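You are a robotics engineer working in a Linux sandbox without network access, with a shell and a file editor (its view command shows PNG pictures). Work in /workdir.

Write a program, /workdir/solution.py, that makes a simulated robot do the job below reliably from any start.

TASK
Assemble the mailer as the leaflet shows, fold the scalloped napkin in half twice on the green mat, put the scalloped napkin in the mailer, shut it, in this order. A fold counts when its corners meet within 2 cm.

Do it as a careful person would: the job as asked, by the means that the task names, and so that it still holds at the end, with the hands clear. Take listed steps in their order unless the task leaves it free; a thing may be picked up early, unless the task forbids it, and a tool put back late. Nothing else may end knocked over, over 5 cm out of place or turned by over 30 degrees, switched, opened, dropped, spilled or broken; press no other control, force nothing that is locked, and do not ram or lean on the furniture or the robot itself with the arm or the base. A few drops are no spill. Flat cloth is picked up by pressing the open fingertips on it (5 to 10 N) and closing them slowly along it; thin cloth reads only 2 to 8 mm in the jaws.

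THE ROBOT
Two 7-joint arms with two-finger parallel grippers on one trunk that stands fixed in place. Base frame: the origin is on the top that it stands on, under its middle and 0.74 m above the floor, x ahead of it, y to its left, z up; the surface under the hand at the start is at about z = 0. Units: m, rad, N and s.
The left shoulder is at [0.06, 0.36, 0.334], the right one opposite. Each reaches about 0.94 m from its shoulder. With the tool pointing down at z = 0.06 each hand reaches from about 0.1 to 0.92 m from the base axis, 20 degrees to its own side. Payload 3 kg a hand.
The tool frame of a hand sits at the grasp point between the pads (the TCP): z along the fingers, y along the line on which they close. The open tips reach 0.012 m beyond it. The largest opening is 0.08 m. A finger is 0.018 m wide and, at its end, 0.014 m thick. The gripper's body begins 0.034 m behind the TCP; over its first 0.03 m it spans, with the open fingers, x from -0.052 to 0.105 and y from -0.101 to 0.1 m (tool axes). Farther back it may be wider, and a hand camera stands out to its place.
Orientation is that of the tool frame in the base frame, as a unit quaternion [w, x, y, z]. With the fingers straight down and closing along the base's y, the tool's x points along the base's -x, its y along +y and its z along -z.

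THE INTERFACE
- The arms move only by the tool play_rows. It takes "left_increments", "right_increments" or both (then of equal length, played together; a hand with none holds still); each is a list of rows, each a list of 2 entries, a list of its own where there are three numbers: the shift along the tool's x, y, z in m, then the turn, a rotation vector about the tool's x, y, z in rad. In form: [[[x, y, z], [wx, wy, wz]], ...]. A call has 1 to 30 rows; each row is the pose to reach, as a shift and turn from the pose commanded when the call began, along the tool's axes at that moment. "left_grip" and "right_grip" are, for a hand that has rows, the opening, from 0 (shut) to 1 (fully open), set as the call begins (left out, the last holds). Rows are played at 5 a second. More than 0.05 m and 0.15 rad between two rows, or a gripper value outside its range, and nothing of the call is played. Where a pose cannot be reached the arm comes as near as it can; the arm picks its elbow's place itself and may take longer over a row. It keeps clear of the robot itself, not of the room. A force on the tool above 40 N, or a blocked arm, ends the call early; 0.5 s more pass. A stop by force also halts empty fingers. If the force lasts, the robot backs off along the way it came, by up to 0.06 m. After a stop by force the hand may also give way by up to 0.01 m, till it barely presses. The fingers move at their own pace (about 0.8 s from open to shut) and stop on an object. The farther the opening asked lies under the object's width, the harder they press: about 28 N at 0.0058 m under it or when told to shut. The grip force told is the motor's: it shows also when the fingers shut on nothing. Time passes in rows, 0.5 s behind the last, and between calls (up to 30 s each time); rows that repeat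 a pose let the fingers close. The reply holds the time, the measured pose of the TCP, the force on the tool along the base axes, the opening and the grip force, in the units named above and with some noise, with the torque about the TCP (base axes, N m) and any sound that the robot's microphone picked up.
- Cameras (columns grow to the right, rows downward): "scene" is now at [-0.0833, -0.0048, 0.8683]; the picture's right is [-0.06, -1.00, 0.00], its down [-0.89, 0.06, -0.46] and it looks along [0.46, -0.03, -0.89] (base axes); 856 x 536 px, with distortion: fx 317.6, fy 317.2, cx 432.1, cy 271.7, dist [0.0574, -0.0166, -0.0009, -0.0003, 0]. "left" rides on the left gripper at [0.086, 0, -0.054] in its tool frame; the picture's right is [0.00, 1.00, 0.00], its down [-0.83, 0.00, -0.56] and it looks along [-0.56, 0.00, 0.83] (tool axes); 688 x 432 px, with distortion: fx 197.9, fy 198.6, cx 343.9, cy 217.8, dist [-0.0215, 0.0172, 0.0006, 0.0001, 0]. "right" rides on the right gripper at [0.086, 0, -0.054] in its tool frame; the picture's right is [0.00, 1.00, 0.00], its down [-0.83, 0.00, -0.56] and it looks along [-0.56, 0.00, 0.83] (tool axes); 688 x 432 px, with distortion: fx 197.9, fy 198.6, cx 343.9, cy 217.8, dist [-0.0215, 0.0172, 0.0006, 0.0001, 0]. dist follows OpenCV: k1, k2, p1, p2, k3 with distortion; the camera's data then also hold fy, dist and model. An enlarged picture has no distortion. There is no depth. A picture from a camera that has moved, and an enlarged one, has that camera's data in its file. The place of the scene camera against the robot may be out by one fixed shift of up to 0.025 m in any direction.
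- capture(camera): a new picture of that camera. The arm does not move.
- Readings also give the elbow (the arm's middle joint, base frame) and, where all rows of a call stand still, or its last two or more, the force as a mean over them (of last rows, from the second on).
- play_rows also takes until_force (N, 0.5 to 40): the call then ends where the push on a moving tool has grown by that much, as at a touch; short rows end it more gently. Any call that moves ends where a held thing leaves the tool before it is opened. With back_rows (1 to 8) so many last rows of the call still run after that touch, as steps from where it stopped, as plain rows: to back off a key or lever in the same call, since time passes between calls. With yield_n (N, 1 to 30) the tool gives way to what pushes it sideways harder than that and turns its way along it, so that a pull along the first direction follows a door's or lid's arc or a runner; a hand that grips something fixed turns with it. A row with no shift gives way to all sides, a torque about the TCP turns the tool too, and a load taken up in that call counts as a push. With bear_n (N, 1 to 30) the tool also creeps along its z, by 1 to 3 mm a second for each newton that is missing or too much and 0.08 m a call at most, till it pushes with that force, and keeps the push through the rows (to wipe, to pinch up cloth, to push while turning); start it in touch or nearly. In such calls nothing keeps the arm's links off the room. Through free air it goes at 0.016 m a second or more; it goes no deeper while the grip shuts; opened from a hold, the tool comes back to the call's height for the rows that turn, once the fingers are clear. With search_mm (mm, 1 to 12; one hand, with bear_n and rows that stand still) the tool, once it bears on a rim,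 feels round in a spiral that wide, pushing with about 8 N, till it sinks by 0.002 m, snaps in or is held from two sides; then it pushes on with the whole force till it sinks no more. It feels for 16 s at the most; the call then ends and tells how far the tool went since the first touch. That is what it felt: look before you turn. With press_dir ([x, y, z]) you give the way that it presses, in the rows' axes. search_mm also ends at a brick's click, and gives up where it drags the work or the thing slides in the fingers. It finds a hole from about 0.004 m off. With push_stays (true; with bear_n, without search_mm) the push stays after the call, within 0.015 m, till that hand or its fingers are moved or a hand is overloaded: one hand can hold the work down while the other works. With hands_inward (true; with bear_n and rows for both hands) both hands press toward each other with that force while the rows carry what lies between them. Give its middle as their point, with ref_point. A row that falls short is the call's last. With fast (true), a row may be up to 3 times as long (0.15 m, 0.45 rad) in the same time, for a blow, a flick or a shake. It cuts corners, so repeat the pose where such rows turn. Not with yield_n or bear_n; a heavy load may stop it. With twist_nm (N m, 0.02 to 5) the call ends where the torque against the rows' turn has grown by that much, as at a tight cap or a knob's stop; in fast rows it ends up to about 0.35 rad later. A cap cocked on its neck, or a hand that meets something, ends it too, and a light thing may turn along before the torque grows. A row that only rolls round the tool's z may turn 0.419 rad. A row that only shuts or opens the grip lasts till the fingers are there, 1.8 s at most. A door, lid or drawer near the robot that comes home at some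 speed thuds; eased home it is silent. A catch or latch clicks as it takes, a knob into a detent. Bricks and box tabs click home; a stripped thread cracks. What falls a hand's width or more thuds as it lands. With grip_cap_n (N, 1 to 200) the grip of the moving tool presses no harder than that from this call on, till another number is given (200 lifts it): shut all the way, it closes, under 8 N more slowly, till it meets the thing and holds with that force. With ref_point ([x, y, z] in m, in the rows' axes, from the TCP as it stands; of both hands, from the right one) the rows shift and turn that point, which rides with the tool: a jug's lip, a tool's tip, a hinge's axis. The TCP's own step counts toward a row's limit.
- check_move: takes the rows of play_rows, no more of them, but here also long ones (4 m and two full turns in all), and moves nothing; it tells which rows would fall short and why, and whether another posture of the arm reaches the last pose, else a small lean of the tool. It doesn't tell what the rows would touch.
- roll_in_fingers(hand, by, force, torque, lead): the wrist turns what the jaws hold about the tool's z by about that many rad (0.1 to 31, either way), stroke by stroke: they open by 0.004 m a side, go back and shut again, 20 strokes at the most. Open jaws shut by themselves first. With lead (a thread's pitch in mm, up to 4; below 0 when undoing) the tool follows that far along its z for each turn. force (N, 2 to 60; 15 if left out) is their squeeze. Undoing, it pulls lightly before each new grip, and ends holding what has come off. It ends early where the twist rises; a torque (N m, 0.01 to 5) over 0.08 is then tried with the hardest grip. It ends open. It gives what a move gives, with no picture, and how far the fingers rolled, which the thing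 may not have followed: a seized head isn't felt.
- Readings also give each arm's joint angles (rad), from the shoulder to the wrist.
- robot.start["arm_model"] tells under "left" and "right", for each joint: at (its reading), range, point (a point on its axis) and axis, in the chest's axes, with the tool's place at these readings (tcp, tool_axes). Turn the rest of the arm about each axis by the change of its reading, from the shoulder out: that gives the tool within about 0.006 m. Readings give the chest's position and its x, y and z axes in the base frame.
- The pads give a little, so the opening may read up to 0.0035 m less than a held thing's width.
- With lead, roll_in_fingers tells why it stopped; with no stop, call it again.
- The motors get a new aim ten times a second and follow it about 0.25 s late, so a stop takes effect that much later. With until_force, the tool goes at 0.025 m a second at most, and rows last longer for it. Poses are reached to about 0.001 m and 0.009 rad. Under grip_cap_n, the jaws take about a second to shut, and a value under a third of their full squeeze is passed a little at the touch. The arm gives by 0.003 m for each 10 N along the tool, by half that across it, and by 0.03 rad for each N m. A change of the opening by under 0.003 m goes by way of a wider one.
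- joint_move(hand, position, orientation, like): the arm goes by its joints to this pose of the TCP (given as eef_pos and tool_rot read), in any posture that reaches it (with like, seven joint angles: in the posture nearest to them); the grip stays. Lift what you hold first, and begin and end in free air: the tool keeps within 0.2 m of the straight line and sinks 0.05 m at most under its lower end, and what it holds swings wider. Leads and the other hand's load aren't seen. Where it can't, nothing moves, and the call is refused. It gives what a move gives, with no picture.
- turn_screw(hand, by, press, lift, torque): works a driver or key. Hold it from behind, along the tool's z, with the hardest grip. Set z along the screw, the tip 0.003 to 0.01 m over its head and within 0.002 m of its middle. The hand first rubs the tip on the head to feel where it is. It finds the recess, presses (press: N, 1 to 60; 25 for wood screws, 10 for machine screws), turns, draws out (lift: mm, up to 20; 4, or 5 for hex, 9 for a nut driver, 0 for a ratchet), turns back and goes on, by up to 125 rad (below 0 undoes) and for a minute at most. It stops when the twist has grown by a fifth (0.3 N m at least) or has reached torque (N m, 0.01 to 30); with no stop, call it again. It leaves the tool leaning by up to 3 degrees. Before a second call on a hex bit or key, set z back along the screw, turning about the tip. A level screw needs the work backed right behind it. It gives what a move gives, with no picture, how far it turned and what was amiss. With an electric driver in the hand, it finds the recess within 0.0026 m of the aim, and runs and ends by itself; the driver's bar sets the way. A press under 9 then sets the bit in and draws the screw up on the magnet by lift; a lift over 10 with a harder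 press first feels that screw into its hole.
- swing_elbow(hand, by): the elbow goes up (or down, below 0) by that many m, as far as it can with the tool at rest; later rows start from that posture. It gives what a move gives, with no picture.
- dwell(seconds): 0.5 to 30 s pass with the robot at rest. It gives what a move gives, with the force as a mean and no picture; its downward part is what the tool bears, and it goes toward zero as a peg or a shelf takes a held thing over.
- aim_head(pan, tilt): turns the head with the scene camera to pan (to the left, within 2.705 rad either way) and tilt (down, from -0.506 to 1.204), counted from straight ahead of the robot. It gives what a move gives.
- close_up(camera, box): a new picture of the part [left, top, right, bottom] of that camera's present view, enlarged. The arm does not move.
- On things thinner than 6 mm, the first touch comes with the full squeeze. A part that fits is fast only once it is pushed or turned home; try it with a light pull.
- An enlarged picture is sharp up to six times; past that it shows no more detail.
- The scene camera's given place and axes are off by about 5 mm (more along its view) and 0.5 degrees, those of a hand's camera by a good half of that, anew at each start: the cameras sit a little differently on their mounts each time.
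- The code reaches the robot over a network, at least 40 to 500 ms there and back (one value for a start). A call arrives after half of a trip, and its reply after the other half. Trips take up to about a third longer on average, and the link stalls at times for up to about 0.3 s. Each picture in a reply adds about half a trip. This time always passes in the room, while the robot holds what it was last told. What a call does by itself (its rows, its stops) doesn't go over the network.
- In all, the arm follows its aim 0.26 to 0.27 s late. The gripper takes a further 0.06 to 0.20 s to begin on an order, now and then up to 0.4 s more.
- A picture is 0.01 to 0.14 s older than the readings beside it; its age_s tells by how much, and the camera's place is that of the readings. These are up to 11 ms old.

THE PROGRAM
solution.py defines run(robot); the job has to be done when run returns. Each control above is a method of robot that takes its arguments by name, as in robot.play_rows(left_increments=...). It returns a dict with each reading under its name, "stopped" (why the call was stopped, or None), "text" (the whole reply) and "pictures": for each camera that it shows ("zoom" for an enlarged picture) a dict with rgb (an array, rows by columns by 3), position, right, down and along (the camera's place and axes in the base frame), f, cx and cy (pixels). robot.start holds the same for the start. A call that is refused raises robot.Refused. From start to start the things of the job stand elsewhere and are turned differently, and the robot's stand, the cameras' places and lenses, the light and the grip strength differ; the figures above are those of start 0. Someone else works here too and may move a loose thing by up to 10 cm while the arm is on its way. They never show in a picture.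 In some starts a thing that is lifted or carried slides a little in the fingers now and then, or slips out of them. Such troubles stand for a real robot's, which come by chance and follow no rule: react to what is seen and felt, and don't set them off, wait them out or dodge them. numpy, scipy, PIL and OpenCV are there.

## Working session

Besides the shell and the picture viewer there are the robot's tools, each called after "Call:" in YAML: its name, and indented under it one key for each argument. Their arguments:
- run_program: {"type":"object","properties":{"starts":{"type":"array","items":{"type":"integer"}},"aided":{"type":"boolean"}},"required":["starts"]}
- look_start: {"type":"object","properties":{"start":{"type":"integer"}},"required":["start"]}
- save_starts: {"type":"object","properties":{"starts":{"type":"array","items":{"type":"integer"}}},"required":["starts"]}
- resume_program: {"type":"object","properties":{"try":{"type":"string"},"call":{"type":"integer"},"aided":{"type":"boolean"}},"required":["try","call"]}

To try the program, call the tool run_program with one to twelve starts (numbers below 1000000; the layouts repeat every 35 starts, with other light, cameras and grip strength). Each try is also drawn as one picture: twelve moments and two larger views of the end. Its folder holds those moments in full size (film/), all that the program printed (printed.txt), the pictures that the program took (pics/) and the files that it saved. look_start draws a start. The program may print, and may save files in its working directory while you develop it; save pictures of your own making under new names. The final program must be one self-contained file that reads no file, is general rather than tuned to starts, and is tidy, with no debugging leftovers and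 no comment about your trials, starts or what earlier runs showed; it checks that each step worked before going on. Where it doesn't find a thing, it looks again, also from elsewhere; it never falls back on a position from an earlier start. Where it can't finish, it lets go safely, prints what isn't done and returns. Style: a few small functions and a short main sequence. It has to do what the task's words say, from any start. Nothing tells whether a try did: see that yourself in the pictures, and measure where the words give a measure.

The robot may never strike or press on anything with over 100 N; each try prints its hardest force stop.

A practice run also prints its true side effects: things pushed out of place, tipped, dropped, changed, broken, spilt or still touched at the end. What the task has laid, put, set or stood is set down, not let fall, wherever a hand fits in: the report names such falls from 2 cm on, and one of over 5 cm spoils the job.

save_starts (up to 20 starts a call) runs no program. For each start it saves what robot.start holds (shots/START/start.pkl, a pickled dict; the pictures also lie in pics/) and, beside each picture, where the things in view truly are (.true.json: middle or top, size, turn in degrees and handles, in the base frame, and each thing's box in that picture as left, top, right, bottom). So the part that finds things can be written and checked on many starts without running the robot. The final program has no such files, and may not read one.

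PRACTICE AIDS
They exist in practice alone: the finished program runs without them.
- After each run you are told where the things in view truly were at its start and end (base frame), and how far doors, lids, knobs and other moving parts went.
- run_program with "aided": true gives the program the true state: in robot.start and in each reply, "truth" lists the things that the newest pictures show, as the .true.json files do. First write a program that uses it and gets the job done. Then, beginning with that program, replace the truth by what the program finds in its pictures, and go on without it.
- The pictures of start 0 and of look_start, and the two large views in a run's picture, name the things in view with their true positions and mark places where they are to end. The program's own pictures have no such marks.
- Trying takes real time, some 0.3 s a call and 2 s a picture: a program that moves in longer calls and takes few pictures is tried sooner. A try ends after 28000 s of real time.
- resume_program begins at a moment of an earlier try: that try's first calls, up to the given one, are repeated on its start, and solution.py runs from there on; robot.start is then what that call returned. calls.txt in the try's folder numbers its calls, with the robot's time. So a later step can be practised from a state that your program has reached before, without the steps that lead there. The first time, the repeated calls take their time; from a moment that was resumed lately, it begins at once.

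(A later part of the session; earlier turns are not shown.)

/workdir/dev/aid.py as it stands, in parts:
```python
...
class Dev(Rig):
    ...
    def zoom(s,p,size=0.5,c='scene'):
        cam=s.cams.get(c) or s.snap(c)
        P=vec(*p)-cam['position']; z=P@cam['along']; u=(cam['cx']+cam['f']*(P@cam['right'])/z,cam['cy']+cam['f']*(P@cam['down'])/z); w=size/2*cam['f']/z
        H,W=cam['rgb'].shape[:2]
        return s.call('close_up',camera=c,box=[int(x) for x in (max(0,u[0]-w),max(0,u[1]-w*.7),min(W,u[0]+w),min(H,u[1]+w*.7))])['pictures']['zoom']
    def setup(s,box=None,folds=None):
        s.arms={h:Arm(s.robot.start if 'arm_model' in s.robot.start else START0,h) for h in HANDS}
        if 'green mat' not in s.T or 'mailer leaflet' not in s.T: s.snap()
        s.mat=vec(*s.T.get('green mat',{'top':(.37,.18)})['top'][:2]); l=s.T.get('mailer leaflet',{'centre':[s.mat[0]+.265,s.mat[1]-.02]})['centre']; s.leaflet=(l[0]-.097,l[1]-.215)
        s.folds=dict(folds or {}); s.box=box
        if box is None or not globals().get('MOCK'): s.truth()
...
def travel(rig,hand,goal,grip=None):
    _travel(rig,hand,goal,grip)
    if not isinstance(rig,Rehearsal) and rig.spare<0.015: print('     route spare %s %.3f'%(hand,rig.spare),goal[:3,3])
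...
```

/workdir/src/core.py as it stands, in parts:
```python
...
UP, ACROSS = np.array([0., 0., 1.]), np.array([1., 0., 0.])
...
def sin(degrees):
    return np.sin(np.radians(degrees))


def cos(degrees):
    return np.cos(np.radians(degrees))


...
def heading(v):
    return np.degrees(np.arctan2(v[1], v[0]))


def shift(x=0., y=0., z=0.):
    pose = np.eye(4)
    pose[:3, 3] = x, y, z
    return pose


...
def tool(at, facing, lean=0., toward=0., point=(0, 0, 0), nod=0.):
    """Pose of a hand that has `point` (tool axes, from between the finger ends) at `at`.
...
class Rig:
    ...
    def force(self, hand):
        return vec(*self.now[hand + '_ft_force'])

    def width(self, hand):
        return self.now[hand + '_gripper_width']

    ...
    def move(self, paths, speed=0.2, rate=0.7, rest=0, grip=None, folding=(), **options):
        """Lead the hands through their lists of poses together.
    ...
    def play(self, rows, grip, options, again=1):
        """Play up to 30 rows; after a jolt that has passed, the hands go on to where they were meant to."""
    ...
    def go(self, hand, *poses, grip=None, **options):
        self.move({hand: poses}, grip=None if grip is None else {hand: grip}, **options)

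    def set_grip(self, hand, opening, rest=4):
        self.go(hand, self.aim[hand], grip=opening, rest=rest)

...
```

```bash
cd /workdir; cat src/box.py
```

```text
# ---------------------------------------------------------------- assembling the mailer

def sweep(start, end, step=6):
    return np.linspace(start, end, int(abs(end - start) / step) + 2)


def hold_down(rig, hand, touching, newtons=14, opening=0.08):
    let_go(rig)
    travel(rig, hand, shift(z=0.015) @ touching, opening)
    rig.press(hand, touching, newtons)


def hold_side(rig, hand, side, lean=0):
    """Press on a flat side wall; a hand that leans out has its camera outside."""
    touching = tool((0.185, -0.005, CARD), 0 if lean else 180, lean, 0, (HALF, 0, 0))
    hold_down(rig, hand, rig.box @ mirror(touching, side))


def let_up(rig, hand, height=0.06):
    rig.go(hand, shift(z=0.008) @ rig.aim[hand], speed=0.03)
    rig.go(hand, shift(z=height) @ rig.aim[hand])


def take_front_wall(rig, hand='left', side=-1):
    """Grip the front wall upright near its end on `side`, leaning out of the other hand's way."""
    def at(y, z):
        return shift(y=y) @ spin(ACROSS, 5, (0, -WALL_Y, 0)) @ mirror(tool((0.066, -WALL_Y, z), 0, 15, 0), side)
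    if rig.holder == (hand, side):
        return
    let_go(rig)
    early = -0.01 if rig.folds['front'] < 70 else 0
    travel(rig, hand, rig.box @ at(early, 0.065), grip=0.08 if early else 0.05)
    rig.go(hand, rig.box @ at(early, 0.018), speed=0.08)
    if early:
        rig.go(hand, rig.box @ at(0, 0.018), grip=0.06, speed=0.02)
        rig.go(hand, rig.aim[hand], grip=0.03, rest=1)
    rig.set_grip(hand, 0)
    rig.holder, rig.held, rig.folds['front'] = (hand, side), at(0, 0.018), 85


def hold_front_wall(rig, hand, side, newtons=10):
    take_front_wall(rig, hand, side)
    rig.go(hand, shift(z=-0.0004 * newtons) @ rig.box @ rig.held, speed=0.01)


def let_go(rig):
    if rig.holder:
        hand, rig.holder = rig.holder[0], None
        rig.go(hand, rig.box @ rig.held, speed=0.02)
        rig.folds['front'] = 86 if rig.folds.get(('inner', 1)) or rig.folds.get(('inner', -1)) else 52
        release(rig, hand, 0.08 if rig.folds['front'] < 70 else 0.03)


def release(rig, hand, opening=0.08, back=0.05):
    rig.set_grip(hand, opening)
    rig.go(hand, rig.aim[hand] @ shift(z=-back), speed=0.1)


def slide_box(rig, path):
    places = [between(a, b, t) for a, b in zip([rig.box] + path, path) for t in np.linspace(0, 1, 7)]
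    rig.go(rig.holder[0], *[place @ rig.held for place in places], speed=0.08, rate=0.5, rest=1)
    rig.box = path[-1]


def edge_pose(first, second, lean=0., overlap=0.):
    """Open fingers at a flap's edge (frame: y into the flap); each is given as (advance, height)."""
    (y1, z1), (y2, z2) = first, second
    span = 0.08 + THICK
    return (shift(0, (y1 + y2) / 2, (z1 + z2) / 2 + 0.07 * abs(z1 - z2))
            @ spin(UP, np.degrees((y1 - y2) / span))
            @ spin((0, -1, 0), np.degrees((z1 - z2) / span))
            @ tool((0, 0, 0), -90, lean, -90, (-HALF, 0, -overlap)))


def walk_edge_up(rig, hand, edge, load=0.0035, high=0.015):
    """Get the edge of a flat flap onto the faces of the fingers; returns the edge frame as felt.

    One finger lifts the edge by friction, the other stays on the table and takes it over.
    """
    start = shift(z=-0.0002) @ edge @ edge_pose((-0.004, 0), (-0.008, 0))
    travel(rig, hand, shift(z=0.02) @ start, grip=0.08)
    rig.go(hand, start, speed=0.025, rest=1)
    inward = edge[:3, 1]
    rig.go(hand, start, rest=8, bear_n=4, press_dir=(start[:3, :3].T @ inward).tolist())
    edge = edge @ shift(y=(rig.aim[hand] - start)[:3, 3] @ inward - 0.004)
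    for steps in ([((load - 0.0005, 0), (-0.004, 0))],
                  [((load, high), (-0.004, 0))],
                  [((load, high), (0, 0)), ((load, high), (load, 0)), ((load - 0.002, high), (load + 0.0007, 0)),
                   ((-0.002, high), (load + 0.0007, 0))],
                  [((-0.002, 0), (load + 0.0007, 0)), ((load, 0), (load, 0))]):
        rig.go(hand, *[edge @ edge_pose(*step) for step in steps], speed=0.01, rate=0.2, rest=2)
    rig.go(hand, *[edge @ edge_pose((load, high), (load, high), lean, (high - 2 * HALF * sin(lean)) / cos(lean))
                   for lean in (8, 16, 24, 32)], rest=2)
    return edge


def raise_front_wall(rig):
    hold_down(rig, 'right', rig.box @ tool((0, 0.04, CARD + 0.0533 * sin(5.5)), 180, 5.5, 90), 18)
    edge = walk_edge_up(rig, 'left', rig.box @ flat(0, -WALL_Y - WALL, 0))
    arc = [(WALL * (1 - cos(t)) + 0.0035, 0.012 + WALL * sin(t)) for t in (10, 18, 26, 35, 50, 70, 90)]
    rig.go('left', *[edge @ edge_pose(p, p, 35, 0.007) for p in arc], speed=0.02, rate=0.3, rest=2)
    rig.go('left', shift(*-0.045 * edge[:3, 1]) @ rig.aim['left'], speed=0.04)
    rig.folds['front'] = 48
    let_up(rig, 'right')


def lid_arc(box, start, end):
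    """Poses of a hand behind the lid that take it from one slope to another."""
    poses = []
    for slope in sweep(start, end):
        r = LID_REACH - np.interp(slope, (15, 30, 60, 112, 135, 155), (0.004, 0.01, 0.02, 0.03, 0.11, 0.14))
        lean = np.interp(slope, (15, 45, 100, 130, 155), (5, 12, 20, 20, 15))
        poses.append(box @ tool((0, WALL_Y + r * cos(slope), r * sin(slope)), 90, lean, 90, (-HALF, 0, 0)))
    return poses


def raise_back_wall(rig, x=0.07, lean=12, angle=58):
    """Break the back crease by swinging the base up round it."""
    def swung(start, end):
        return [rig.box @ shift(0, 2 * WALL_Y - 0.171 * cos(t) - 0.002 * (1 - sin(t)), 0.171 * sin(t)) @ rig.held
                for t in sweep(start, end)]
    hold_down(rig, 'right', rig.box @ tool((x, 0.11, CARD), 90, lean, 90, (HALF, 0, 0)), 15, 0)
    take_front_wall(rig)
    rig.go('left', *swung(0, angle), speed=0.08, rest=1)
    rig.call('dwell', seconds=3)
    rig.go('left', *swung(angle, 34), speed=0.1)
    rig.go('right', shift(z=0.008) @ rig.aim['right'], speed=0.03)
    rig.go('right', rig.box @ shift(0.03, 0.03, 0.12) @ np.linalg.inv(rig.box) @ rig.aim['right'])
    rig.go('left', *swung(34, 0), speed=0.1, rest=1, folding={'back': 26})


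def crease_back_wall(rig, hand, side, lean, angle=145):
    hold_side(rig, other(hand), side, lean)
    start = rig.folds['back'] - 11
    travel(rig, hand, lid_arc(rig.box, start, start)[0], grip=0.05)
    rig.go(hand, *lid_arc(rig.box, start, angle), speed=0.12, rest=1, folding={'back': angle})
    rig.call('dwell', seconds=4)
    rig.go(hand, *lid_arc(rig.box, angle, 65), speed=0.12, rest=1, folding={'back': 78})
    let_up(rig, other(hand))


def fold_ear(rig, hand, side, end):
    """Fold an ear of the front (`end` -1) or back (1) wall far enough that it stays square."""
    name = 'back ear' if end > 0 else 'front ear'
    wall = panel_poses(np.eye(4), rig.folds)[name.split()[0]]

    def pusher(t, clear=0.):
        ear = wall @ spin((0, -1, 0), t, (0.095, 0, CARD / 2))
        normal = -ear[:3, 2]
        if end > 0:
            pose, along = tool((0, 0, 0), np.interp(t, (10, 110, 150), (0, -75, -95)), 12, -65), 0.068
        else:
            pose, along = tool((0, 0, 0), 0, 10, 40), 0.05
        corners = [pose[:3, :3] @ (x, y * (THICK + 0.25 * z), -z) for x in (-HALF, HALF) for y in (-1, 1)
                   for z in (0, 0.018)]
        stand_off = CARD / 2 + clear - min(corner @ normal for corner in corners)
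        at = apply(ear, (0.095 + np.interp(t, (0, 140), (along, 0.043)), end * (WALL_Y + 0.018), CARD / 2))
        return rig.box @ mirror(shift(*at + stand_off * normal) @ pose, side)
    first, last = rig.folds.get((name, side), 0), 161 if end > 0 else 157
    start = pusher(first - 3, 0.008)
    travel(rig, hand, shift(*0.025 * side * (end > 0) * rig.box[:3, 0]) @ start, grip=0)
    rig.go(hand, start, *[pusher(t) for t in sweep(first, last, 10)], speed=0.06, rest=1)
    rig.call('dwell', seconds=3)
    rig.go(hand, *[pusher(t) for t in sweep(last, 80, 10)], speed=0.08)
    rig.go(hand, shift(*0.02 * side * (end > 0) * rig.box[:3, 0] + 0.05 * UP) @ rig.aim[hand])
    rig.folds[name, side] = 90


def fold_ears(rig, hand, side):
    hold_front_wall(rig, other(hand), -side)
    fold_ear(rig, hand, side, -1)
    fold_ear(rig, hand, side, 1)


def close_side(rig, hand, side):
    """Stand a side wall up, roll its inner wall over the ears and pinch the tabs home."""
    def pusher(x, z, lean, across):
        """The point of the finger ends that lies `across` from the hand's middle, inward, is at (x, z)."""
        return rig.box @ mirror(tool((x, -0.046, z), -90, lean, 0, (0, across, 0)), side)

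    def on_arc(t, opening=0.):
        r = np.interp(t, (7, 40), (0.087, 0.083))
        return pusher(0.098 + r * cos(t), CARD / 2 + r * sin(t), 20, opening / 2 + THICK)

    def on_inner_wall(bend, along):
        x = 0.098 - 0.0067 * sin(bend / 2) - along * sin(bend) + CARD / 2 * cos(bend)
        z = 0.0498 + 0.0067 * cos(bend / 2) + along * cos(bend) + CARD / 2 * sin(bend)
        return pusher(x, z, 20, wide / 2 + THICK)
    holder, wide = other(hand), 0.05
    hold_front_wall(rig, holder, -side)
    held, pressing = rig.box @ rig.held, rig.aim[holder]
    far = 0.098 if rig.folds.get(('inner', -side)) else 0.2
    roll = spin(rig.box[:3, 1], -side * np.degrees(0.048 / (0.2 + far)), apply(rig.box, (-side * far, 0, 0)))
    travel(rig, hand, shift(*0.035 * side * rig.box[:3, 0] + 0.004 * UP) @ on_arc(7), grip=0)
    rig.go(holder, held, roll @ held, speed=0.04, rate=0.15, rest=1)
    rig.go(hand, on_arc(7), speed=0.04, rest=1)
    rig.go(holder, held, pressing, speed=0.02, rate=0.1, rest=1)
    rig.go(hand, *[on_arc(t) for t in sweep(7, 52)], speed=0.04, rest=1)
    rig.go(hand, *[on_arc(t, wide) for t in sweep(66, 88)], grip=wide, speed=0.04, rest=1)
    rig.go(hand, *[on_inner_wall(t, 0.026 + t / 7000) for t in sweep(10, 70, 10)], speed=0.03, rest=1)
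    rig.go(hand, pusher(0.119, 0.038, 20, -wide / 2), speed=0.02)
    rig.go(hand, pusher(0.102, 0.036, 10, -0.018), pusher(0.083, 0.033, 0, 0), grip=0.036, speed=0.02)
    for z in (0.033, 0.018, 0.013, 0.02, 0.016):
        rig.go(hand, pusher(0.088, z, 0, 0), pusher(0.0935, z, 0, 0), speed=0.025)
        rig.set_grip(hand, 0, rest=3)
        home = rig.width(hand) < 0.0115 and click_home(rig, hand)
        rig.go(hand, pusher(0.0935, z, 0, 0), grip=0.027, grip_cap_n=200, rest=2, speed=0.025)
        if home:
            break
    rig.go(hand, pusher(0.0935, 0.075, 0, 0), speed=0.1)
    rig.folds.update({(name, side): 90 for name in ('outer', 'top', 'inner', 'front ear', 'back ear')})
    rig.folds['back'] = 86


def click_home(rig, hand):
    """With a side wall pinched lightly, draw its inner layer down till the tabs are heard."""
    rig.go(hand, rig.aim[hand], grip=0, grip_cap_n=12, rest=2)
    for _ in range(3):
        if rig.heard('click') or rig.force(hand)[2] > 28:
            break
        rig.go(hand, shift(z=-0.004) @ rig.aim[hand], speed=0.01, rest=1)
    return rig.heard('click')


# ---------------------------------------------------------------- the lid
# Lid frame: origin on its hinge, z along it, y out of its top; its tilt is 0 upright and 90 shut.

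LID = 0.1697


def lid_frame(tilt):
    return shift(0, 0.089, 0.0495) @ spin(ACROSS, tilt)


def lid_tilt(rig):
    return rig.folds['back'] + rig.folds['lid'] - 90


def fold_wing(rig, hand, side, lean=45, facing=0, angle=105):
    def gripping(t, back=0.):
        pose = spin(UP, -t, (0.087, 0, 0)) @ tool((0.104, 0, 0.132), facing, lean, 0) @ shift(z=-back)
        return rig.box @ lid_frame(lid_tilt(rig)) @ mirror(pose, side)
    hold_front_wall(rig, other(hand), -side)
    travel(rig, hand, gripping(0, 0.045), grip=0.05)
    rig.go(hand, gripping(0), speed=0.08)
    rig.set_grip(hand, 0)
    rig.go(hand, *[gripping(t) for t in sweep(0, angle, 8)], rest=1, folding={('wing', side): angle})
    rig.call('dwell', seconds=3)
    rig.go(hand, *[gripping(t) for t in sweep(angle, 60, 8)], folding={('wing', side): 60})
    release(rig, hand, 0.03, 0.045)


def fold_tuck(rig, hand, side, lean=0, facing=0, angle=100):
    def gripping(t, back=0.):
        pose = spin(ACROSS, t, (0, 0, LID)) @ tool((0.03, 0, LID + 0.011), facing, lean, 0) @ shift(z=-back)
        return rig.box @ lid_frame(lid_tilt(rig)) @ mirror(pose, side)
    hold_front_wall(rig, other(hand), -side)
    travel(rig, hand, gripping(0, 0.045), grip=0.06)
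    rig.go(hand, gripping(0), speed=0.08)
    rig.set_grip(hand, 0)
    rig.go(hand, *[gripping(t) for t in sweep(0, angle, 8)], rest=1, folding={'tuck': angle})
    rig.call('dwell', seconds=3)
    rig.go(hand, *[gripping(t) for t in sweep(angle, 58, 8)], folding={'tuck': 58})
    release(rig, hand, 0.03, 0.045)


def lower_lid(rig, pitch=55, lean=45, end=78, stay=63):
    """Clamp the wings in with both hands and bring the lid down till the side walls hold them."""
    def clamps(tilt, out=0., sink=0.):
        pose = (shift(0.085 + out, -0.002, 0.135 - sink) @ spin(UP, -6) @ spin(ACROSS, -pitch)
                @ tool((0, 0, 0), 0, lean, 0, (-HALF, 0, 0)))
        return {hand: rig.box @ lid_frame(tilt) @ mirror(pose, side) for hand, side in zip(HANDS, (-1, 1))}

    def both(stages, **options):
        rig.move({hand: [stage[hand] for stage in stages] for hand in HANDS}, **options)
    let_go(rig)
    start = lid_tilt(rig)
    for hand in HANDS:
        travel(rig, hand, clamps(start, 0.04)[hand], grip=0)
    both([clamps(start, 0.02), clamps(start)], speed=0.02, rest=1, folding={('wing', 1): 90, ('wing', -1): 90})
    both([clamps(t, 0, np.interp(t, (start, start + 5, 45), (0, 0.002, 0.001))) for t in sweep(start, end, 4)],
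         speed=0.05, rest=1, folding={'lid': end + 4})
    rig.call('dwell', seconds=5)
    both([clamps(t) for t in sweep(end, stay, 4)], speed=0.05, rest=1, folding={'lid': stay})
    both([clamps(stay, 0.015)], speed=0.02)
    both([clamps(stay, 0.04), clamps(20, 0.04)], speed=0.12)


def tuck_in(rig, hand, side, stop_lean=30, stop_nod=18, lean=21):
    """With the other hand as a stop behind the mailer, curl the tuck in behind the front wall and press the lid shut."""
    def curling(tilt, out=0.):
        pose = tool((0.012, -0.166 - out, -0.018), 180, 32, -90, (0, -0.02, 0), lean)
        return rig.box @ lid_frame(tilt) @ mirror(spin(ACROSS, -90) @ pose, side)

    def on_lid(z):
        return rig.box @ mirror(tool((0.005, -0.07, z), 180, 0, 0, (HALF, 0.0266, 0), lean), side)
    stop = rig.box @ mirror(tool((0.02, 0.092, 0.029), 90, stop_lean, 0, (-HALF, 0, 0), stop_nod), side)
    travel(rig, other(hand), shift(*0.012 * rig.box[:3, 1]) @ stop, grip=0.04)
    rig.go(other(hand), stop, speed=0.03)
    travel(rig, hand, curling(50, 0.022), grip=0.04)
    rig.go(hand, *[curling(t, 0.022) for t in sweep(50, 68)], speed=0.05, rest=1, folding={'lid': 72})
    rig.go(hand, curling(68), speed=0.03, rest=1, folding={'tuck': 102})
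    rig.go(hand, *[curling(t) for t in sweep(68, 80, 3)], speed=0.02, rest=1, folding={'lid': 84})
    rig.go(hand, curling(80, 0.015), on_lid(0.11), speed=0.05)
    rig.go(hand, on_lid(0.06), speed=0.04)
    rig.press(hand, on_lid(0.0511), 8)
    rig.call('dwell', seconds=4)
    let_up(rig, hand)
    rig.go(other(hand), shift(*0.015 * rig.box[:3, 1]) @ stop, speed=0.05)
    rig.folds.update(lid=90, tuck=90)
```

```bash
cd /workdir; cat dev/aid.py dev/n6.py dev/t.py dev/mk.sh dev/m.py
```

```text
# ---------------------------------------------------------------- dev aids
np.set_printoptions(precision=4,suppress=True,linewidth=200)
SHORT={'front wall':'F','back wall':'B','left front ear':'lfe','right front ear':'rfe','left back ear':'lbe','right back ear':'rbe','left outer wall':'lo','left wall top':'lt','left inner wall':'li','right outer wall':'ro','right wall top':'rt','right inner wall':'ri','lid':'lid','left lid wing':'lw','right lid wing':'rw','tuck flap':'tk'}
class Dev(Rig):
    verbose=True; spare=None; box=None
    def __init__(s,robot):
        s.T={}; s.n=0; s.shown={}; s.note(robot.start); Rig.__init__(s,robot); s.cams=dict(robot.start.get('pictures') or {})
    def note(s,r):
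        for t in r.get('truth') or []: s.T[t['name']]=t
        s.fresh={t['name'] for t in r.get('truth') or []}
    def call(s,name,**k):
        s.n+=1; r=Rig.call(s,name,**k); s.note(r)
        s.cams.update(r.get('pictures') or {})
        if 'left_elbow' in r and not globals().get('MOCK'):
            import json
            open('joints.jsonl','a').write(json.dumps({k:v for k,v in r.items() if k.startswith(('left_','right_','clock'))})+'\n')
        extra=[l for l in r.get('text','').split('\n') if l and not l.startswith(('clock','left_','right_','chest','head','stops so far',*(['heard'] if globals().get('MOCK') else []),'picture','left joints','right joints'))]
        if name=='joint_move': print('#%d %.0fs jm %s dq %.2f'%(s.n,s.now['clock'],k['hand'][0],abs(posture(s,k['hand'])[0]-k['like']).max()),' | '.join(extra)[:200])
        if name in('play_rows','dwell') and (s.verbose or extra):
            import sys
            f=sys._getframe(1)
            while f.f_code.co_name in('play','move','go','set_grip','press','call'): f=f.f_back
            s.show('%s:%d'%(f.f_code.co_name[:9],f.f_lineno-f.f_code.co_firstlineno),[h for h in HANDS if np.linalg.norm(s.force(h))>1.5 or h+'_grip' in k])
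            if extra and s.verbose is not None: print('     !!',' | '.join(extra)[:260])
        return r
    def angle(s,k): return s.T.get('mailer '+{v:k for k,v in SHORT.items()}[k],{'now':0})['now']
    def show(s,tag='',hands=()):
        out=''; m=s.T.get('mailer')
        if m:
            cur={'M':(*np.round(np.array(m['centre'])*1000).astype(int).tolist(),int(m['yaw']),m.get('tilt'))}
            cur.update({v:int(round(s.T['mailer '+k]['now'])) for k,v in SHORT.items() if 'mailer '+k in s.T})
            for k in('mailer left lid wing','mailer right lid wing','mailer lid'):
                if k in s.fresh and s.folds.get('tuck'):
                    z=s.T[k]['centre'][2]-.0495; d=0 if k=='mailer lid' else .019*sin(s.T[k]['now']); l=.085 if k=='mailer lid' else .082
                    cur['tilt']=round(np.degrees(np.arccos(np.clip(z/np.hypot(l,d),-1,1))-np.arctan2(d,l)))
            for k,v in cur.items():
                if (s.shown.get(k)!=v if k=='M' else abs(s.shown.get(k,0)-v)>1): out+=' %s=%s'%(k,str(v).replace(' ','')); s.shown[k]=v
        print('#%d %.0fs %s%s'%(s.n,s.now['clock'],tag,out),*['%s%s w%.0f'%(h[0].upper(),str(np.round(s.force(h)).astype(int).tolist()).replace(' ',''),1000*s.width(h)) for h in hands])
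    def free(s,*hands,z=0.03):
        s.move({h:[shift(z=z)@s.aim[h]] for h in hands},rest=2,speed=0.08)
        for h in hands: s.aim[h]=s.pose(h)
    def snap(s,c='scene'): return s.call('capture',camera=c)['pictures'][c]
    def zoom(s,p,size=0.5,c='scene'):
        cam=s.cams.get(c) or s.snap(c)
        P=vec(*p)-cam['position']; z=P@cam['along']; u=(cam['cx']+cam['f']*(P@cam['right'])/z,cam['cy']+cam['f']*(P@cam['down'])/z); w=size/2*cam['f']/z
        H,W=cam['rgb'].shape[:2]
        return s.call('close_up',camera=c,box=[int(x) for x in (max(0,u[0]-w),max(0,u[1]-w*.7),min(W,u[0]+w),min(H,u[1]+w*.7))])['pictures']['zoom']
    def setup(s,box=None,folds=None):
        s.arms={h:Arm(s.robot.start if 'arm_model' in s.robot.start else START0,h) for h in HANDS}
        if 'green mat' not in s.T or 'mailer leaflet' not in s.T: s.snap()
        s.mat=vec(*s.T.get('green mat',{'top':(.37,.18)})['top'][:2]); l=s.T.get('mailer leaflet',{'centre':[s.mat[0]+.265,s.mat[1]-.02]})['centre']; s.leaflet=(l[0]-.097,l[1]-.215)
        s.folds=dict(folds or {}); s.box=box
        if box is None or not globals().get('MOCK'): s.truth()
    def holding(s,hand,side):
        s.holder=hand,side; s.held=spin(ACROSS,5,(0,-WALL_Y,0))@mirror(tool((0.066,-WALL_Y,0.018),0,15,0),side)
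        if not globals().get('MOCK'): b=s.pose(hand)@np.linalg.inv(s.held); print('grip box',b[:3,3],heading(b[:,0])%360)
    def need(s,**k):
        if globals().get('MOCK'): return
        s.zoom(s.box[:3,3]+UP*.08,.5); s.show('check')
        for n,(a,b) in k.items():
            if not a<=s.angle(n)<=b: raise SystemExit('%s=%s'%(n,s.angle(n)))
    def truth(s,look=False):
        if globals().get('MOCK') and s.box is not None: return
        if look: s.snap()
        m=s.T['mailer']; s.box=flat(m['centre'][0],m['centre'][1],m['yaw'])
    def park(s,*hands):
        for h in hands or HANDS:
            P=parked(s,h)
            if gap(P,s.aim[h])[0]>.005: travel(s,h,P)
    def do(s,step,yaws,*variants):
        ways=[functools.partial(lambda v,r:step(r,*v),v) for v in variants]
        way,h,path=best_place(s,ways,range(yaws[0],yaws[1]+1,10)); print('==',step.__name__,way.args[0],'spare',np.array(s.spare),h,[(np.round(t[:2,3],2).tolist(),round(heading(t[:,0])%360)) for t in path])
        if h is not None:
            if h!=s.holder: let_go(s); s.truth()
            def sliding(t): take_front_wall(t,*h); slide_box(t,[np.linalg.inv(s.box)@p for p in path])
            balls=[swept(s,sliding)[1]]+[as_balls(card_points(between(a,b,t),s.folds,.06)) for a,b in zip([s.box]+path,path) for t in(.33,.67,1)]
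            stand_clear(s,other(h[0]),np.concatenate(balls)); take_front_wall(s,*h); slide_box(s,path)
        t=Rehearsal(s.folds); way(t)
        if t.holder!=s.holder or not t.holder:
            let_go(s); s.truth(); first,balls=swept(s,way); stand_clear(s,other(first),balls)
        way(s)
        if not globals().get('MOCK') and s.folds.get(('inner',1)): s.folds.update({n:s.angle(k) for n,k in(('back','B'),('lid','lid')) if s.angle(k)})
def parked(rig,hand):
    return tool((0.33,rig.mat[1]+0.05,0.2),150) if hand=='left' else tool((0.42,max(rig.mat[1]-0.6,-0.45),0.34),190)
import functools
_travel=travel
def travel(rig,hand,goal,grip=None):
    _travel(rig,hand,goal,grip)
    if not isinstance(rig,Rehearsal) and rig.spare<0.015: print('     route spare %s %.3f'%(hand,rig.spare),goal[:3,3])
START0={'arm_model': {'left': {'at': [0.21607, -0.05044, 0.10263, 2.11569, 0.00576, 1.076, 0.31625], 'range': [[-2.86234, 2.86234], [-1.72788, 1.72788], [-2.86234, 2.86234], [0.10472, 3.03687], [-2.86234, 2.86234], [-0.57596, 3.12414], [-3.64774, 2.07694]], 'point': [[0.06, 0.36, 0.0], [0.06, 0.36, 0.0], [0.0445, 0.3634, 0.3156], [0.1227, 0.3376, 0.3198], [0.481, 0.22, 0.2101], [0.481, 0.22, 0.2101], [0.5647, 0.1927, 0.1031]], 'axis': [[0.0, 0.0, -1.0], [0.2143, 0.9768, 0.0], [0.0492, -0.0108, -0.9987], [0.3132, 0.9497, 0.0052], [-0.8366, 0.2733, 0.4748], [0.3106, 0.9506, 0.0001], [-0.0001, -0.0001, 1.0]], 'slides': [False, False, False, False, False, False, False], 'tcp': [0.5647, 0.1927, 0.0031], 'tool_axes': [[-1.0, -0.0004, -0.0001], [-0.0004, 1.0, 0.0001], [0.0001, 0.0001, -1.0]]}, 'right': {'at': [0.08412, -0.47927, 0.14434, 2.53457, 0.07522, 1.08333, 0.17663], 'range': [[-2.86234, 2.86234], [-1.72788, 1.72788], [-2.86234, 2.86234], [0.10472, 3.03687], [-2.86234, 2.86234],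 [-0.57596, 3.12414], [-3.64774, 2.07694]], 'point': [[0.06, -0.36, 0.0], [0.06, -0.36, 0.0], [-0.0852, -0.3722, 0.2804], [-0.014, -0.3543, 0.3181], [0.3568, -0.2817, 0.2109], [0.3568, -0.2817, 0.2109], [0.4434, -0.2662, 0.1039]], 'axis': [[0.0, 0.0, 1.0], [-0.084, 0.9965, 0.0], [-0.4594, -0.0387, 0.8874], [-0.2103, 0.9754, -0.0663], [0.8697, 0.1556, -0.4685], [-0.1761, 0.9844, 0.0], [-0.0001, 0.0, -1.0]], 'slides': [False, False, False, False, False, False, False], 'tcp': [0.4434, -0.2662, 0.0039], 'tool_axes': [[-1.0, -0.0004, 0.0001], [-0.0004, 1.0, 0.0], [-0.0001, 0.0, -1.0]]}}, 'chest position': [0.0, -0.0001, 0.334]}

def guarded(f):
    def g(robot):
        try: f(robot)
        except Failed as e: print('FAILED',e)
    return g
def say(r,spots): print(*['%s%.1f/%.1f w%.1f'%(h[0],1000*(r.aim[h]-spots[h])[2,3],r.force(h)[2],1000*r.width(h)) for h in spots],end=' | ')
def pinch(rig, spots, opening, newtons, quick=None):
    for hand,pose in spots.items(): travel(rig,hand,shift(z=.02)@pose,opening)
    for hand,pose in spots.items():
      for attempt in range(3):
        try:
            if quick is not None:
                rig.go(hand,shift(z=.004)@pose,shift(z=quick)@pose,speed=.05,rest=2,grip=opening); say(rig,{hand:pose})
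                rig.play({hand:[shift(z=z)@pose for z in (-.002,-.002,-.002,-.002,.003,.003)]},{hand:0},{},0)
            else:
                rig.go(hand,shift(z=.002)@pose,speed=.05,grip=opening)
                rig.play({hand:[shift(z=-.0005)@pose]*4},{},{},0); say(rig,{hand:pose})
                for _ in range(6):
                    miss=newtons-rig.force(hand)[2]
                    if miss<1: break
                    rig.play({hand:[shift(z=-.0003*min(miss,7))@rig.aim[hand]]*4},{},{},0); say(rig,{hand:pose})
                rig.play({hand:[rig.aim[hand]]*6},{hand:0},{},0)
                rig.go(hand,shift(z=.002)@pose)
        except Failed as e: print('STOP',str(e)[30:38],end=' '); rig.go(hand,shift(z=.003)@pose,rest=2)
        say(rig,{hand:pose}); print()
        if .001<rig.width(hand)<.01: break
def nap(r,tag,park=True):
    if park:
        if r.aim['left'][2,3]<.15: travel(r,'left',tool((.36,r.mat[1]+.33,.25),150))
        travel(r,'right',tool((.42,r.mat[1]-.3,.2),190))
    r.zoom([*r.mat,0],.45); t=r.T['scalloped napkin']; print(tag,np.round((np.array(t['own_corners'])-[*r.mat,0])*1000).astype(int).tolist(),t.get('lies_open'),t['top_z']); return np.array(t['own_corners'])
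def flip(r,A,B,facing,w,c,lean,iron,high=.06):
    d=(B-A)*[1,1,0]; d/=np.linalg.norm(d); A=A+c*d; B=B-(w/2+c)*d; A[2]=.004; B[2]=.008
    pinch(r,{'right':tool(A,facing)},w,7)
    r.go('right',*[tool(A+(B-A)*u+UP*(z*high+.0133*sin(l*lean)),facing,l*lean,heading(d)) for u,z,l in((0,.1,0),(.06,.45,0),(.25,.87,.2),(.5,1,.6),(.75,.75,1),(.92,.3,1),(1,0,1))],speed=.08,rest=1)
    r.set_grip('right',.03,rest=2)
    P=lambda a,z:tool((*(B+a*d)[:2],z),facing)
    r.go('right',P(0,.012),P(.005,iron),P(.04,iron),speed=.04,rest=8)
    r.go('right',P(.06,iron+.03),speed=.06)
def lay(r,spots,way,L,lean=0):
    r.move({h:[shift(*((L+.01)*(1-sin(u))*way+((L-.003)*cos(u)+.003)*UP))@p for u in range(0,91,15)] for h,p in spots.items()},speed=.06,rest=1)
    r.move({h:[r.aim[h]] for h in spots},grip={h:.035 for h in spots},rest=3)
    r.move({h:[shift(*(-.03*way+.004*UP))@r.aim[h],shift(*(-.04*way+.04*UP))@r.aim[h]] for h in spots},speed=.08)
@guarded
def run(robot):
    r=Dev(robot); r.verbose=None; r.setup(); r.show=lambda *a:None; M=globals().get('MOCK')
    key=int(round(heading(r.box[:,0])%360))
    nod,off,w1,quick,w2,c2,lean,iron,w3,c3=V=VAR.get(key); print('variant',V)
    C=np.array(r.T['scalloped napkin']['own_corners'])
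    get=lambda sx,sy:C[np.argmax((C-C.mean(0))@[sx,sy,0])]
    mid=C.mean(0); mid[2]=.004; far=(get(1,1)+get(1,-1))/2-mid; far[2]=0; far/=np.linalg.norm(far); left=np.cross(UP,far); a=heading(far)
    spots={'left':tool(mid+off*left,a+90,nod=nod,point=(.0085*np.sign(nod),0,0)),'right':tool(mid-off*left,a-90,nod=nod,point=(.0085*np.sign(nod),0,0))}
    pinch(r,spots,w1,4,quick); L=.105
    r.move({h:[shift(*(a*far+z*UP))@p for a,z in[(0,.03),(.3*L,.8*L),(L+.01,L+.03)]] for h,p in spots.items()},speed=.1,rest=4)
    lay(r,spots,far,L)
    C=nap(r,'fold1')
    if M: C=np.array([mid+.11*far+s*.122*left for s in(1,1,-1,-1)])
    s=(C-mid)@left; Lc,Rc=C[s>0].mean(0)-.055*far,C[s<0].mean(0)-.055*far
    flip(r,Lc,Rc,180+a,w2,c2,lean,iron)
    C=nap(r,'fold2')
    if M: C=np.array([Rc+.06*far]*4)
    m=C[C[:,2].argmin()]-.055*far+(.117-c3)*left; m[2]=.004
    P={'right':tool(m,180+a)}
    pinch(r,P,w3,8)
    r.go('right',shift(*(.15*UP-.1*left))@r.aim['right'],speed=.1,rest=2); r.snap('left'); nap(r,'up',False)
    lay(r,{'right':shift(z=.003)@P['right']},-left,.095)
    nap(r,'laid')
VAR={133:(25,.085,.025,None,.03,.005,0,.007,.05,.005),114:(0,.105,.04,.0015,.03,.003,25,.007,.06,.005),161:(15,.085,.03,.0005,.04,.005,25,.006,.04,.005),
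     200:(15,.085,.04,.0015,.03,.0,15,.008,.06,.0),273:(20,.085,.03,.0005,.035,.005,0,.006,.07,.005)}
"""t.py start... : run solution.py on the mock"""
import sys,io,contextlib; sys.path[:0]=['/workdir','/workdir/dev']
import solution,mock
for st in sys.argv[1:]:
    r=mock.Mock(int(st)); solution.MOCK=r
    o=io.StringIO()
    try:
        with contextlib.redirect_stdout(o): solution.run(r)
    finally: print(*[l for l in o.getvalue().split('\n') if l and l[0]!='#'],sep='\n')
    print(st,r.mat[:2],'%.0fs %d calls'%(r.t,r.calls),*['%s %s %s;'%p for p in r.problems()])
#!/bin/bash
# usage: mk.sh file...  -> solution.py = core + steps + aid + files
cd /workdir; cat src/core.py src/card.py src/plan.py src/box.py dev/aid.py "$@" > solution.py
import sys,glob,re,os
from PIL import Image,ImageDraw
# m.py [rNN[_start]] cols width pattern... -> /tmp/a.png
a=sys.argv[1:]
runs=sorted(glob.glob('/workdir/runs/*'),key=lambda d:int(os.path.basename(d).split('_')[0]))
ds=runs[-1:]
if a[0].startswith('r'):
    n,*st=a[0][1:].split('_'); ds=[r for r in runs if int(os.path.basename(r).split('_')[0])==int(n) and (not st or r.split('start')[-1] in st)]; a=a[1:]
cols,w=int(a[0]),int(a[1]); fs=[]
for d in ds:
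  for p in a[2:]:
    p,*sl=p.split('@'); f=sorted(glob.glob(f'{d}/{p}' if '/' in p or p.endswith('.png') else f'{d}/pics/*{p}*.png'))
    fs+=eval('f[%s]'%sl[0]) if sl else f
ims=[Image.open(f).convert('RGB') for f in fs]
ims=[i.resize((w,int(i.height*w/i.width)),Image.LANCZOS) for i in ims]
h=max(i.height for i in ims); W=Image.new('RGB',(cols*w,h*((len(ims)+cols-1)//cols)))
for k,(i,f) in enumerate(zip(ims,fs)):
    i=i.point(lambda v:255*(v/255)**0.75); ImageDraw.Draw(i).text((3,3),f.split('start')[-1].split('/')[0]+' '+os.path.basename(f),fill=(255,255,0)); W.paste(i,((k%cols)*w,(k//cols)*h))
W.save('/tmp/a.png'); print(ds[0],len(fs))
```

```bash
cd /workdir; cat > dev/n7.py <<'EOF'
def say(r,hand,pose): print('%s%.1f/%.1f w%.1f'%(hand[0],1000*(r.aim[hand]-pose)[2,3],r.force(hand)[2],1000*r.width(hand)),end=' | ')
def pinch(rig, spots, opening, pre=.0005, rows=3):
    for hand,pose in spots.items(): travel(rig,hand,shift(z=.02)@pose,opening)
    for hand,pose in spots.items():
      for attempt in range(3):
        try:
            rig.go(hand,shift(z=.004)@pose,shift(z=pre)@pose,speed=.05,rest=1,grip=opening); say(rig,hand,pose)
            rig.play({hand:[shift(z=z)@pose for z in [-.002]*rows+[.003,.003]]},{hand:0},{},0)
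        except Failed as e: print('STOP',str(e)[30:38],end=' '); rig.go(hand,shift(z=.003)@pose,rest=2)
        say(rig,hand,pose)
        if .0008<rig.width(hand)<.01: break
    print()
def nap(r,tag,park=True):
    if park:
        if r.aim['left'][2,3]<.15: travel(r,'left',tool((.36,r.mat[1]+.33,.25),150))
        travel(r,'right',tool((.42,r.mat[1]-.3,.2),190))
    r.zoom([*r.mat,0],.45); t=r.T['scalloped napkin']; C=np.array(t['own_corners'])
    print(tag,np.round((C-[*r.mat,0])*1000).astype(int).tolist(),t.get('lies_open'),t['top_z'],'span %.0f'%(1000*np.linalg.norm(C[:,None]-C,axis=2).max())); return C
def flip(r,A,B,facing,w,c,tilt,lean,high=.06):
    d=(B-A)*[1,1,0]; d/=np.linalg.norm(d); A=A+c*d; B=B-(w/2+c)*d; A[2]=.004+(w/4)*sin(tilt); B[2]=.008
    pinch(r,{'right':tool(A,facing,tilt,heading(-d))},w)
    r.go('right',*[tool(A+(B-A)*u+UP*(z*high+.0133*sin(l*lean)),facing,l*lean,heading(d)) for u,z,l in((0,.1,0),(.06,.45,0),(.25,.87,.2),(.5,1,.6),(.75,.75,1),(.92,.3,1),(1,0,1))],speed=.08,rest=1)
    r.set_grip('right',.03,rest=2)
    P=lambda a,z:tool((*(B+a*d)[:2],z),facing)
    r.go('right',P(0,.012),P(.012,.012),P(.025,.04),speed=.04)
    return B+(w/2+c)*d,d
def lay(r,spots,way,L,lean=0):
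    r.move({h:[shift(*((L+.01)*(1-sin(u))*way+((L-.003)*cos(u)+.003)*UP))@p for u in range(0,91,15)] for h,p in spots.items()},speed=.06,rest=1)
    r.move({h:[r.aim[h]] for h in spots},grip={h:.035 for h in spots},rest=3)
    r.move({h:[shift(*(-.03*way+.004*UP))@r.aim[h],shift(*(-.04*way+.04*UP))@r.aim[h]] for h in spots},speed=.08)
@guarded
def run(robot):
    r=Dev(robot); r.verbose=None; r.setup(); r.show=lambda *a:None; M=globals().get('MOCK')
    key=min(VAR,key=lambda k:abs(k-heading(r.box[:,0])%360))
    w2,c2,tilt,lean=V=VAR[key]; print('variant',V)
    C=np.array(r.T['scalloped napkin']['own_corners'])
    get=lambda sx,sy:C[np.argmax((C-C.mean(0))@[sx,sy,0])]
    mid=C.mean(0); mid[2]=.004; far=(get(1,1)+get(1,-1))/2-mid; far[2]=0; far/=np.linalg.norm(far); left=np.cross(UP,far); a=heading(far)
    spots={'left':tool(mid+.085*left,a+90,nod=15,point=(.0085,0,0)),'right':tool(mid-.085*left,a-90,nod=15,point=(.0085,0,0))}
    pinch(r,spots,.035); L=.105
    r.move({h:[shift(*(a*far+z*UP))@p for a,z in[(0,.03),(.3*L,.8*L),(L+.01,L+.03)]] for h,p in spots.items()},speed=.1,rest=4)
    lay(r,spots,far,L)
    C=nap(r,'fold1')
    if M: C=np.array([mid+.11*far+s*.122*left for s in(1,1,-1,-1)])
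    s=(C-mid)@left; Lc,Rc=C[s>0].mean(0)-.055*far,C[s<0].mean(0)-.055*far
    B,d=flip(r,Lc,Rc,180+a,w2/1000,c2/1000,tilt,lean)
    C=nap(r,'fold2')
    if M: C=np.array([Rc+.06*far]*4)
    m=C[C[:,2].argmin()]-.055*far+(.117-.005)*left; m[2]=.004
    P={'right':tool(m,180+a)}
    pinch(r,P,.05,.002)
    r.go('right',shift(*(.15*UP-.1*left))@r.aim['right'],speed=.1,rest=2)
    lay(r,{'right':shift(z=.003)@P['right']},-left,.095)
    nap(r,'laid')
VAR={133:(30,2,3,20),114:(30,2,6,20),70:(24,4,4,0),82:(20,8,0,0),204:(36,2,3,30),181:(30,5,3,30),120:(50,7,0,30),174:(40,7,2,0),250:(20,8,3,20),273:(30,8,0,30),161:(24,7,0,20),200:(16,10,0,20)}
EOF
dev/mk.sh dev/n7.py; time python3 dev/t.py 0 1 2 3 4 5 9 12 14 20 21 25 2>&1 | grep -v "^fold\|^laid\|^l[0-9]\|^r[0-9]" | cut -c1-250
```

```text
variant (30, 2, 3, 20)
     route spare left 0.001 [0.362  0.1607 0.0382]
0 [0.37 0.08] 88s 40 calls
variant (30, 2, 6, 20)
     route spare right 0.014 [ 0.3655 -0.0492  0.0382]
1 [0.37 0.03] 90s 41 calls travel:7 arms bulge/bulge 0.002; travel:10 arms bulge/bulge -0.011; pinch:5 arms bulge/bulge -0.016; pinch:6 arms bulge/bulge -0.017; run:10 arms bulge/bulge -0.015; lay:1 r leaflet 0.017; lay:1 arms bulge/bulge -0.02; lay:
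variant (24, 4, 4, 0)
2 [0.37 0.18] 87s 40 calls lay:1 r leaflet 0.017;
variant (20, 8, 0, 0)
3 [0.37 0.18] 87s 40 calls
variant (36, 2, 3, 30)
4 [0.32 0.13] 88s 39 calls
variant (30, 5, 3, 30)
5 [0.37 0.13] 88s 40 calls
variant (50, 7, 0, 30)
9 [0.32 0.13] 91s 41 calls travel:7 l reach -0.202; travel:7 l joint4 0.02; travel:10 l joint4 0.035; travel:10 l pole -0.011; travel:9 r leaflet 0.016; pinch:5 l pole -0.023; pinch:6 l pole -0.023; run:10 l pole -0.008; lay:1 l pole 0.005; lay:2 l p
variant (40, 7, 2, 0)
12 [0.37 0.18] 86s 39 calls
variant (20, 8, 3, 20)
14 [0.37 0.18] 88s 40 calls
variant (30, 8, 0, 30)
20 [0.32 0.03] 90s 41 calls travel:7 arms bulge/bulge -0.007; pinch:5 arms bulge/bulge 0.011; pinch:6 arms bulge/bulge 0.008; run:10 arms bulge/bulge 0.008; lay:1 arms bulge/bulge -0.021; lay:2 arms bulge/bulge -0.021; lay:3 arms bulge/bulge -0.016;
variant (24, 7, 0, 20)
21 [0.37 0.08] 88s 41 calls
variant (16, 10, 0, 20)
25 [0.37 0.08] 88s 40 calls
real	0m27.359s
user	0m24.857s
sys	0m2.093s
```

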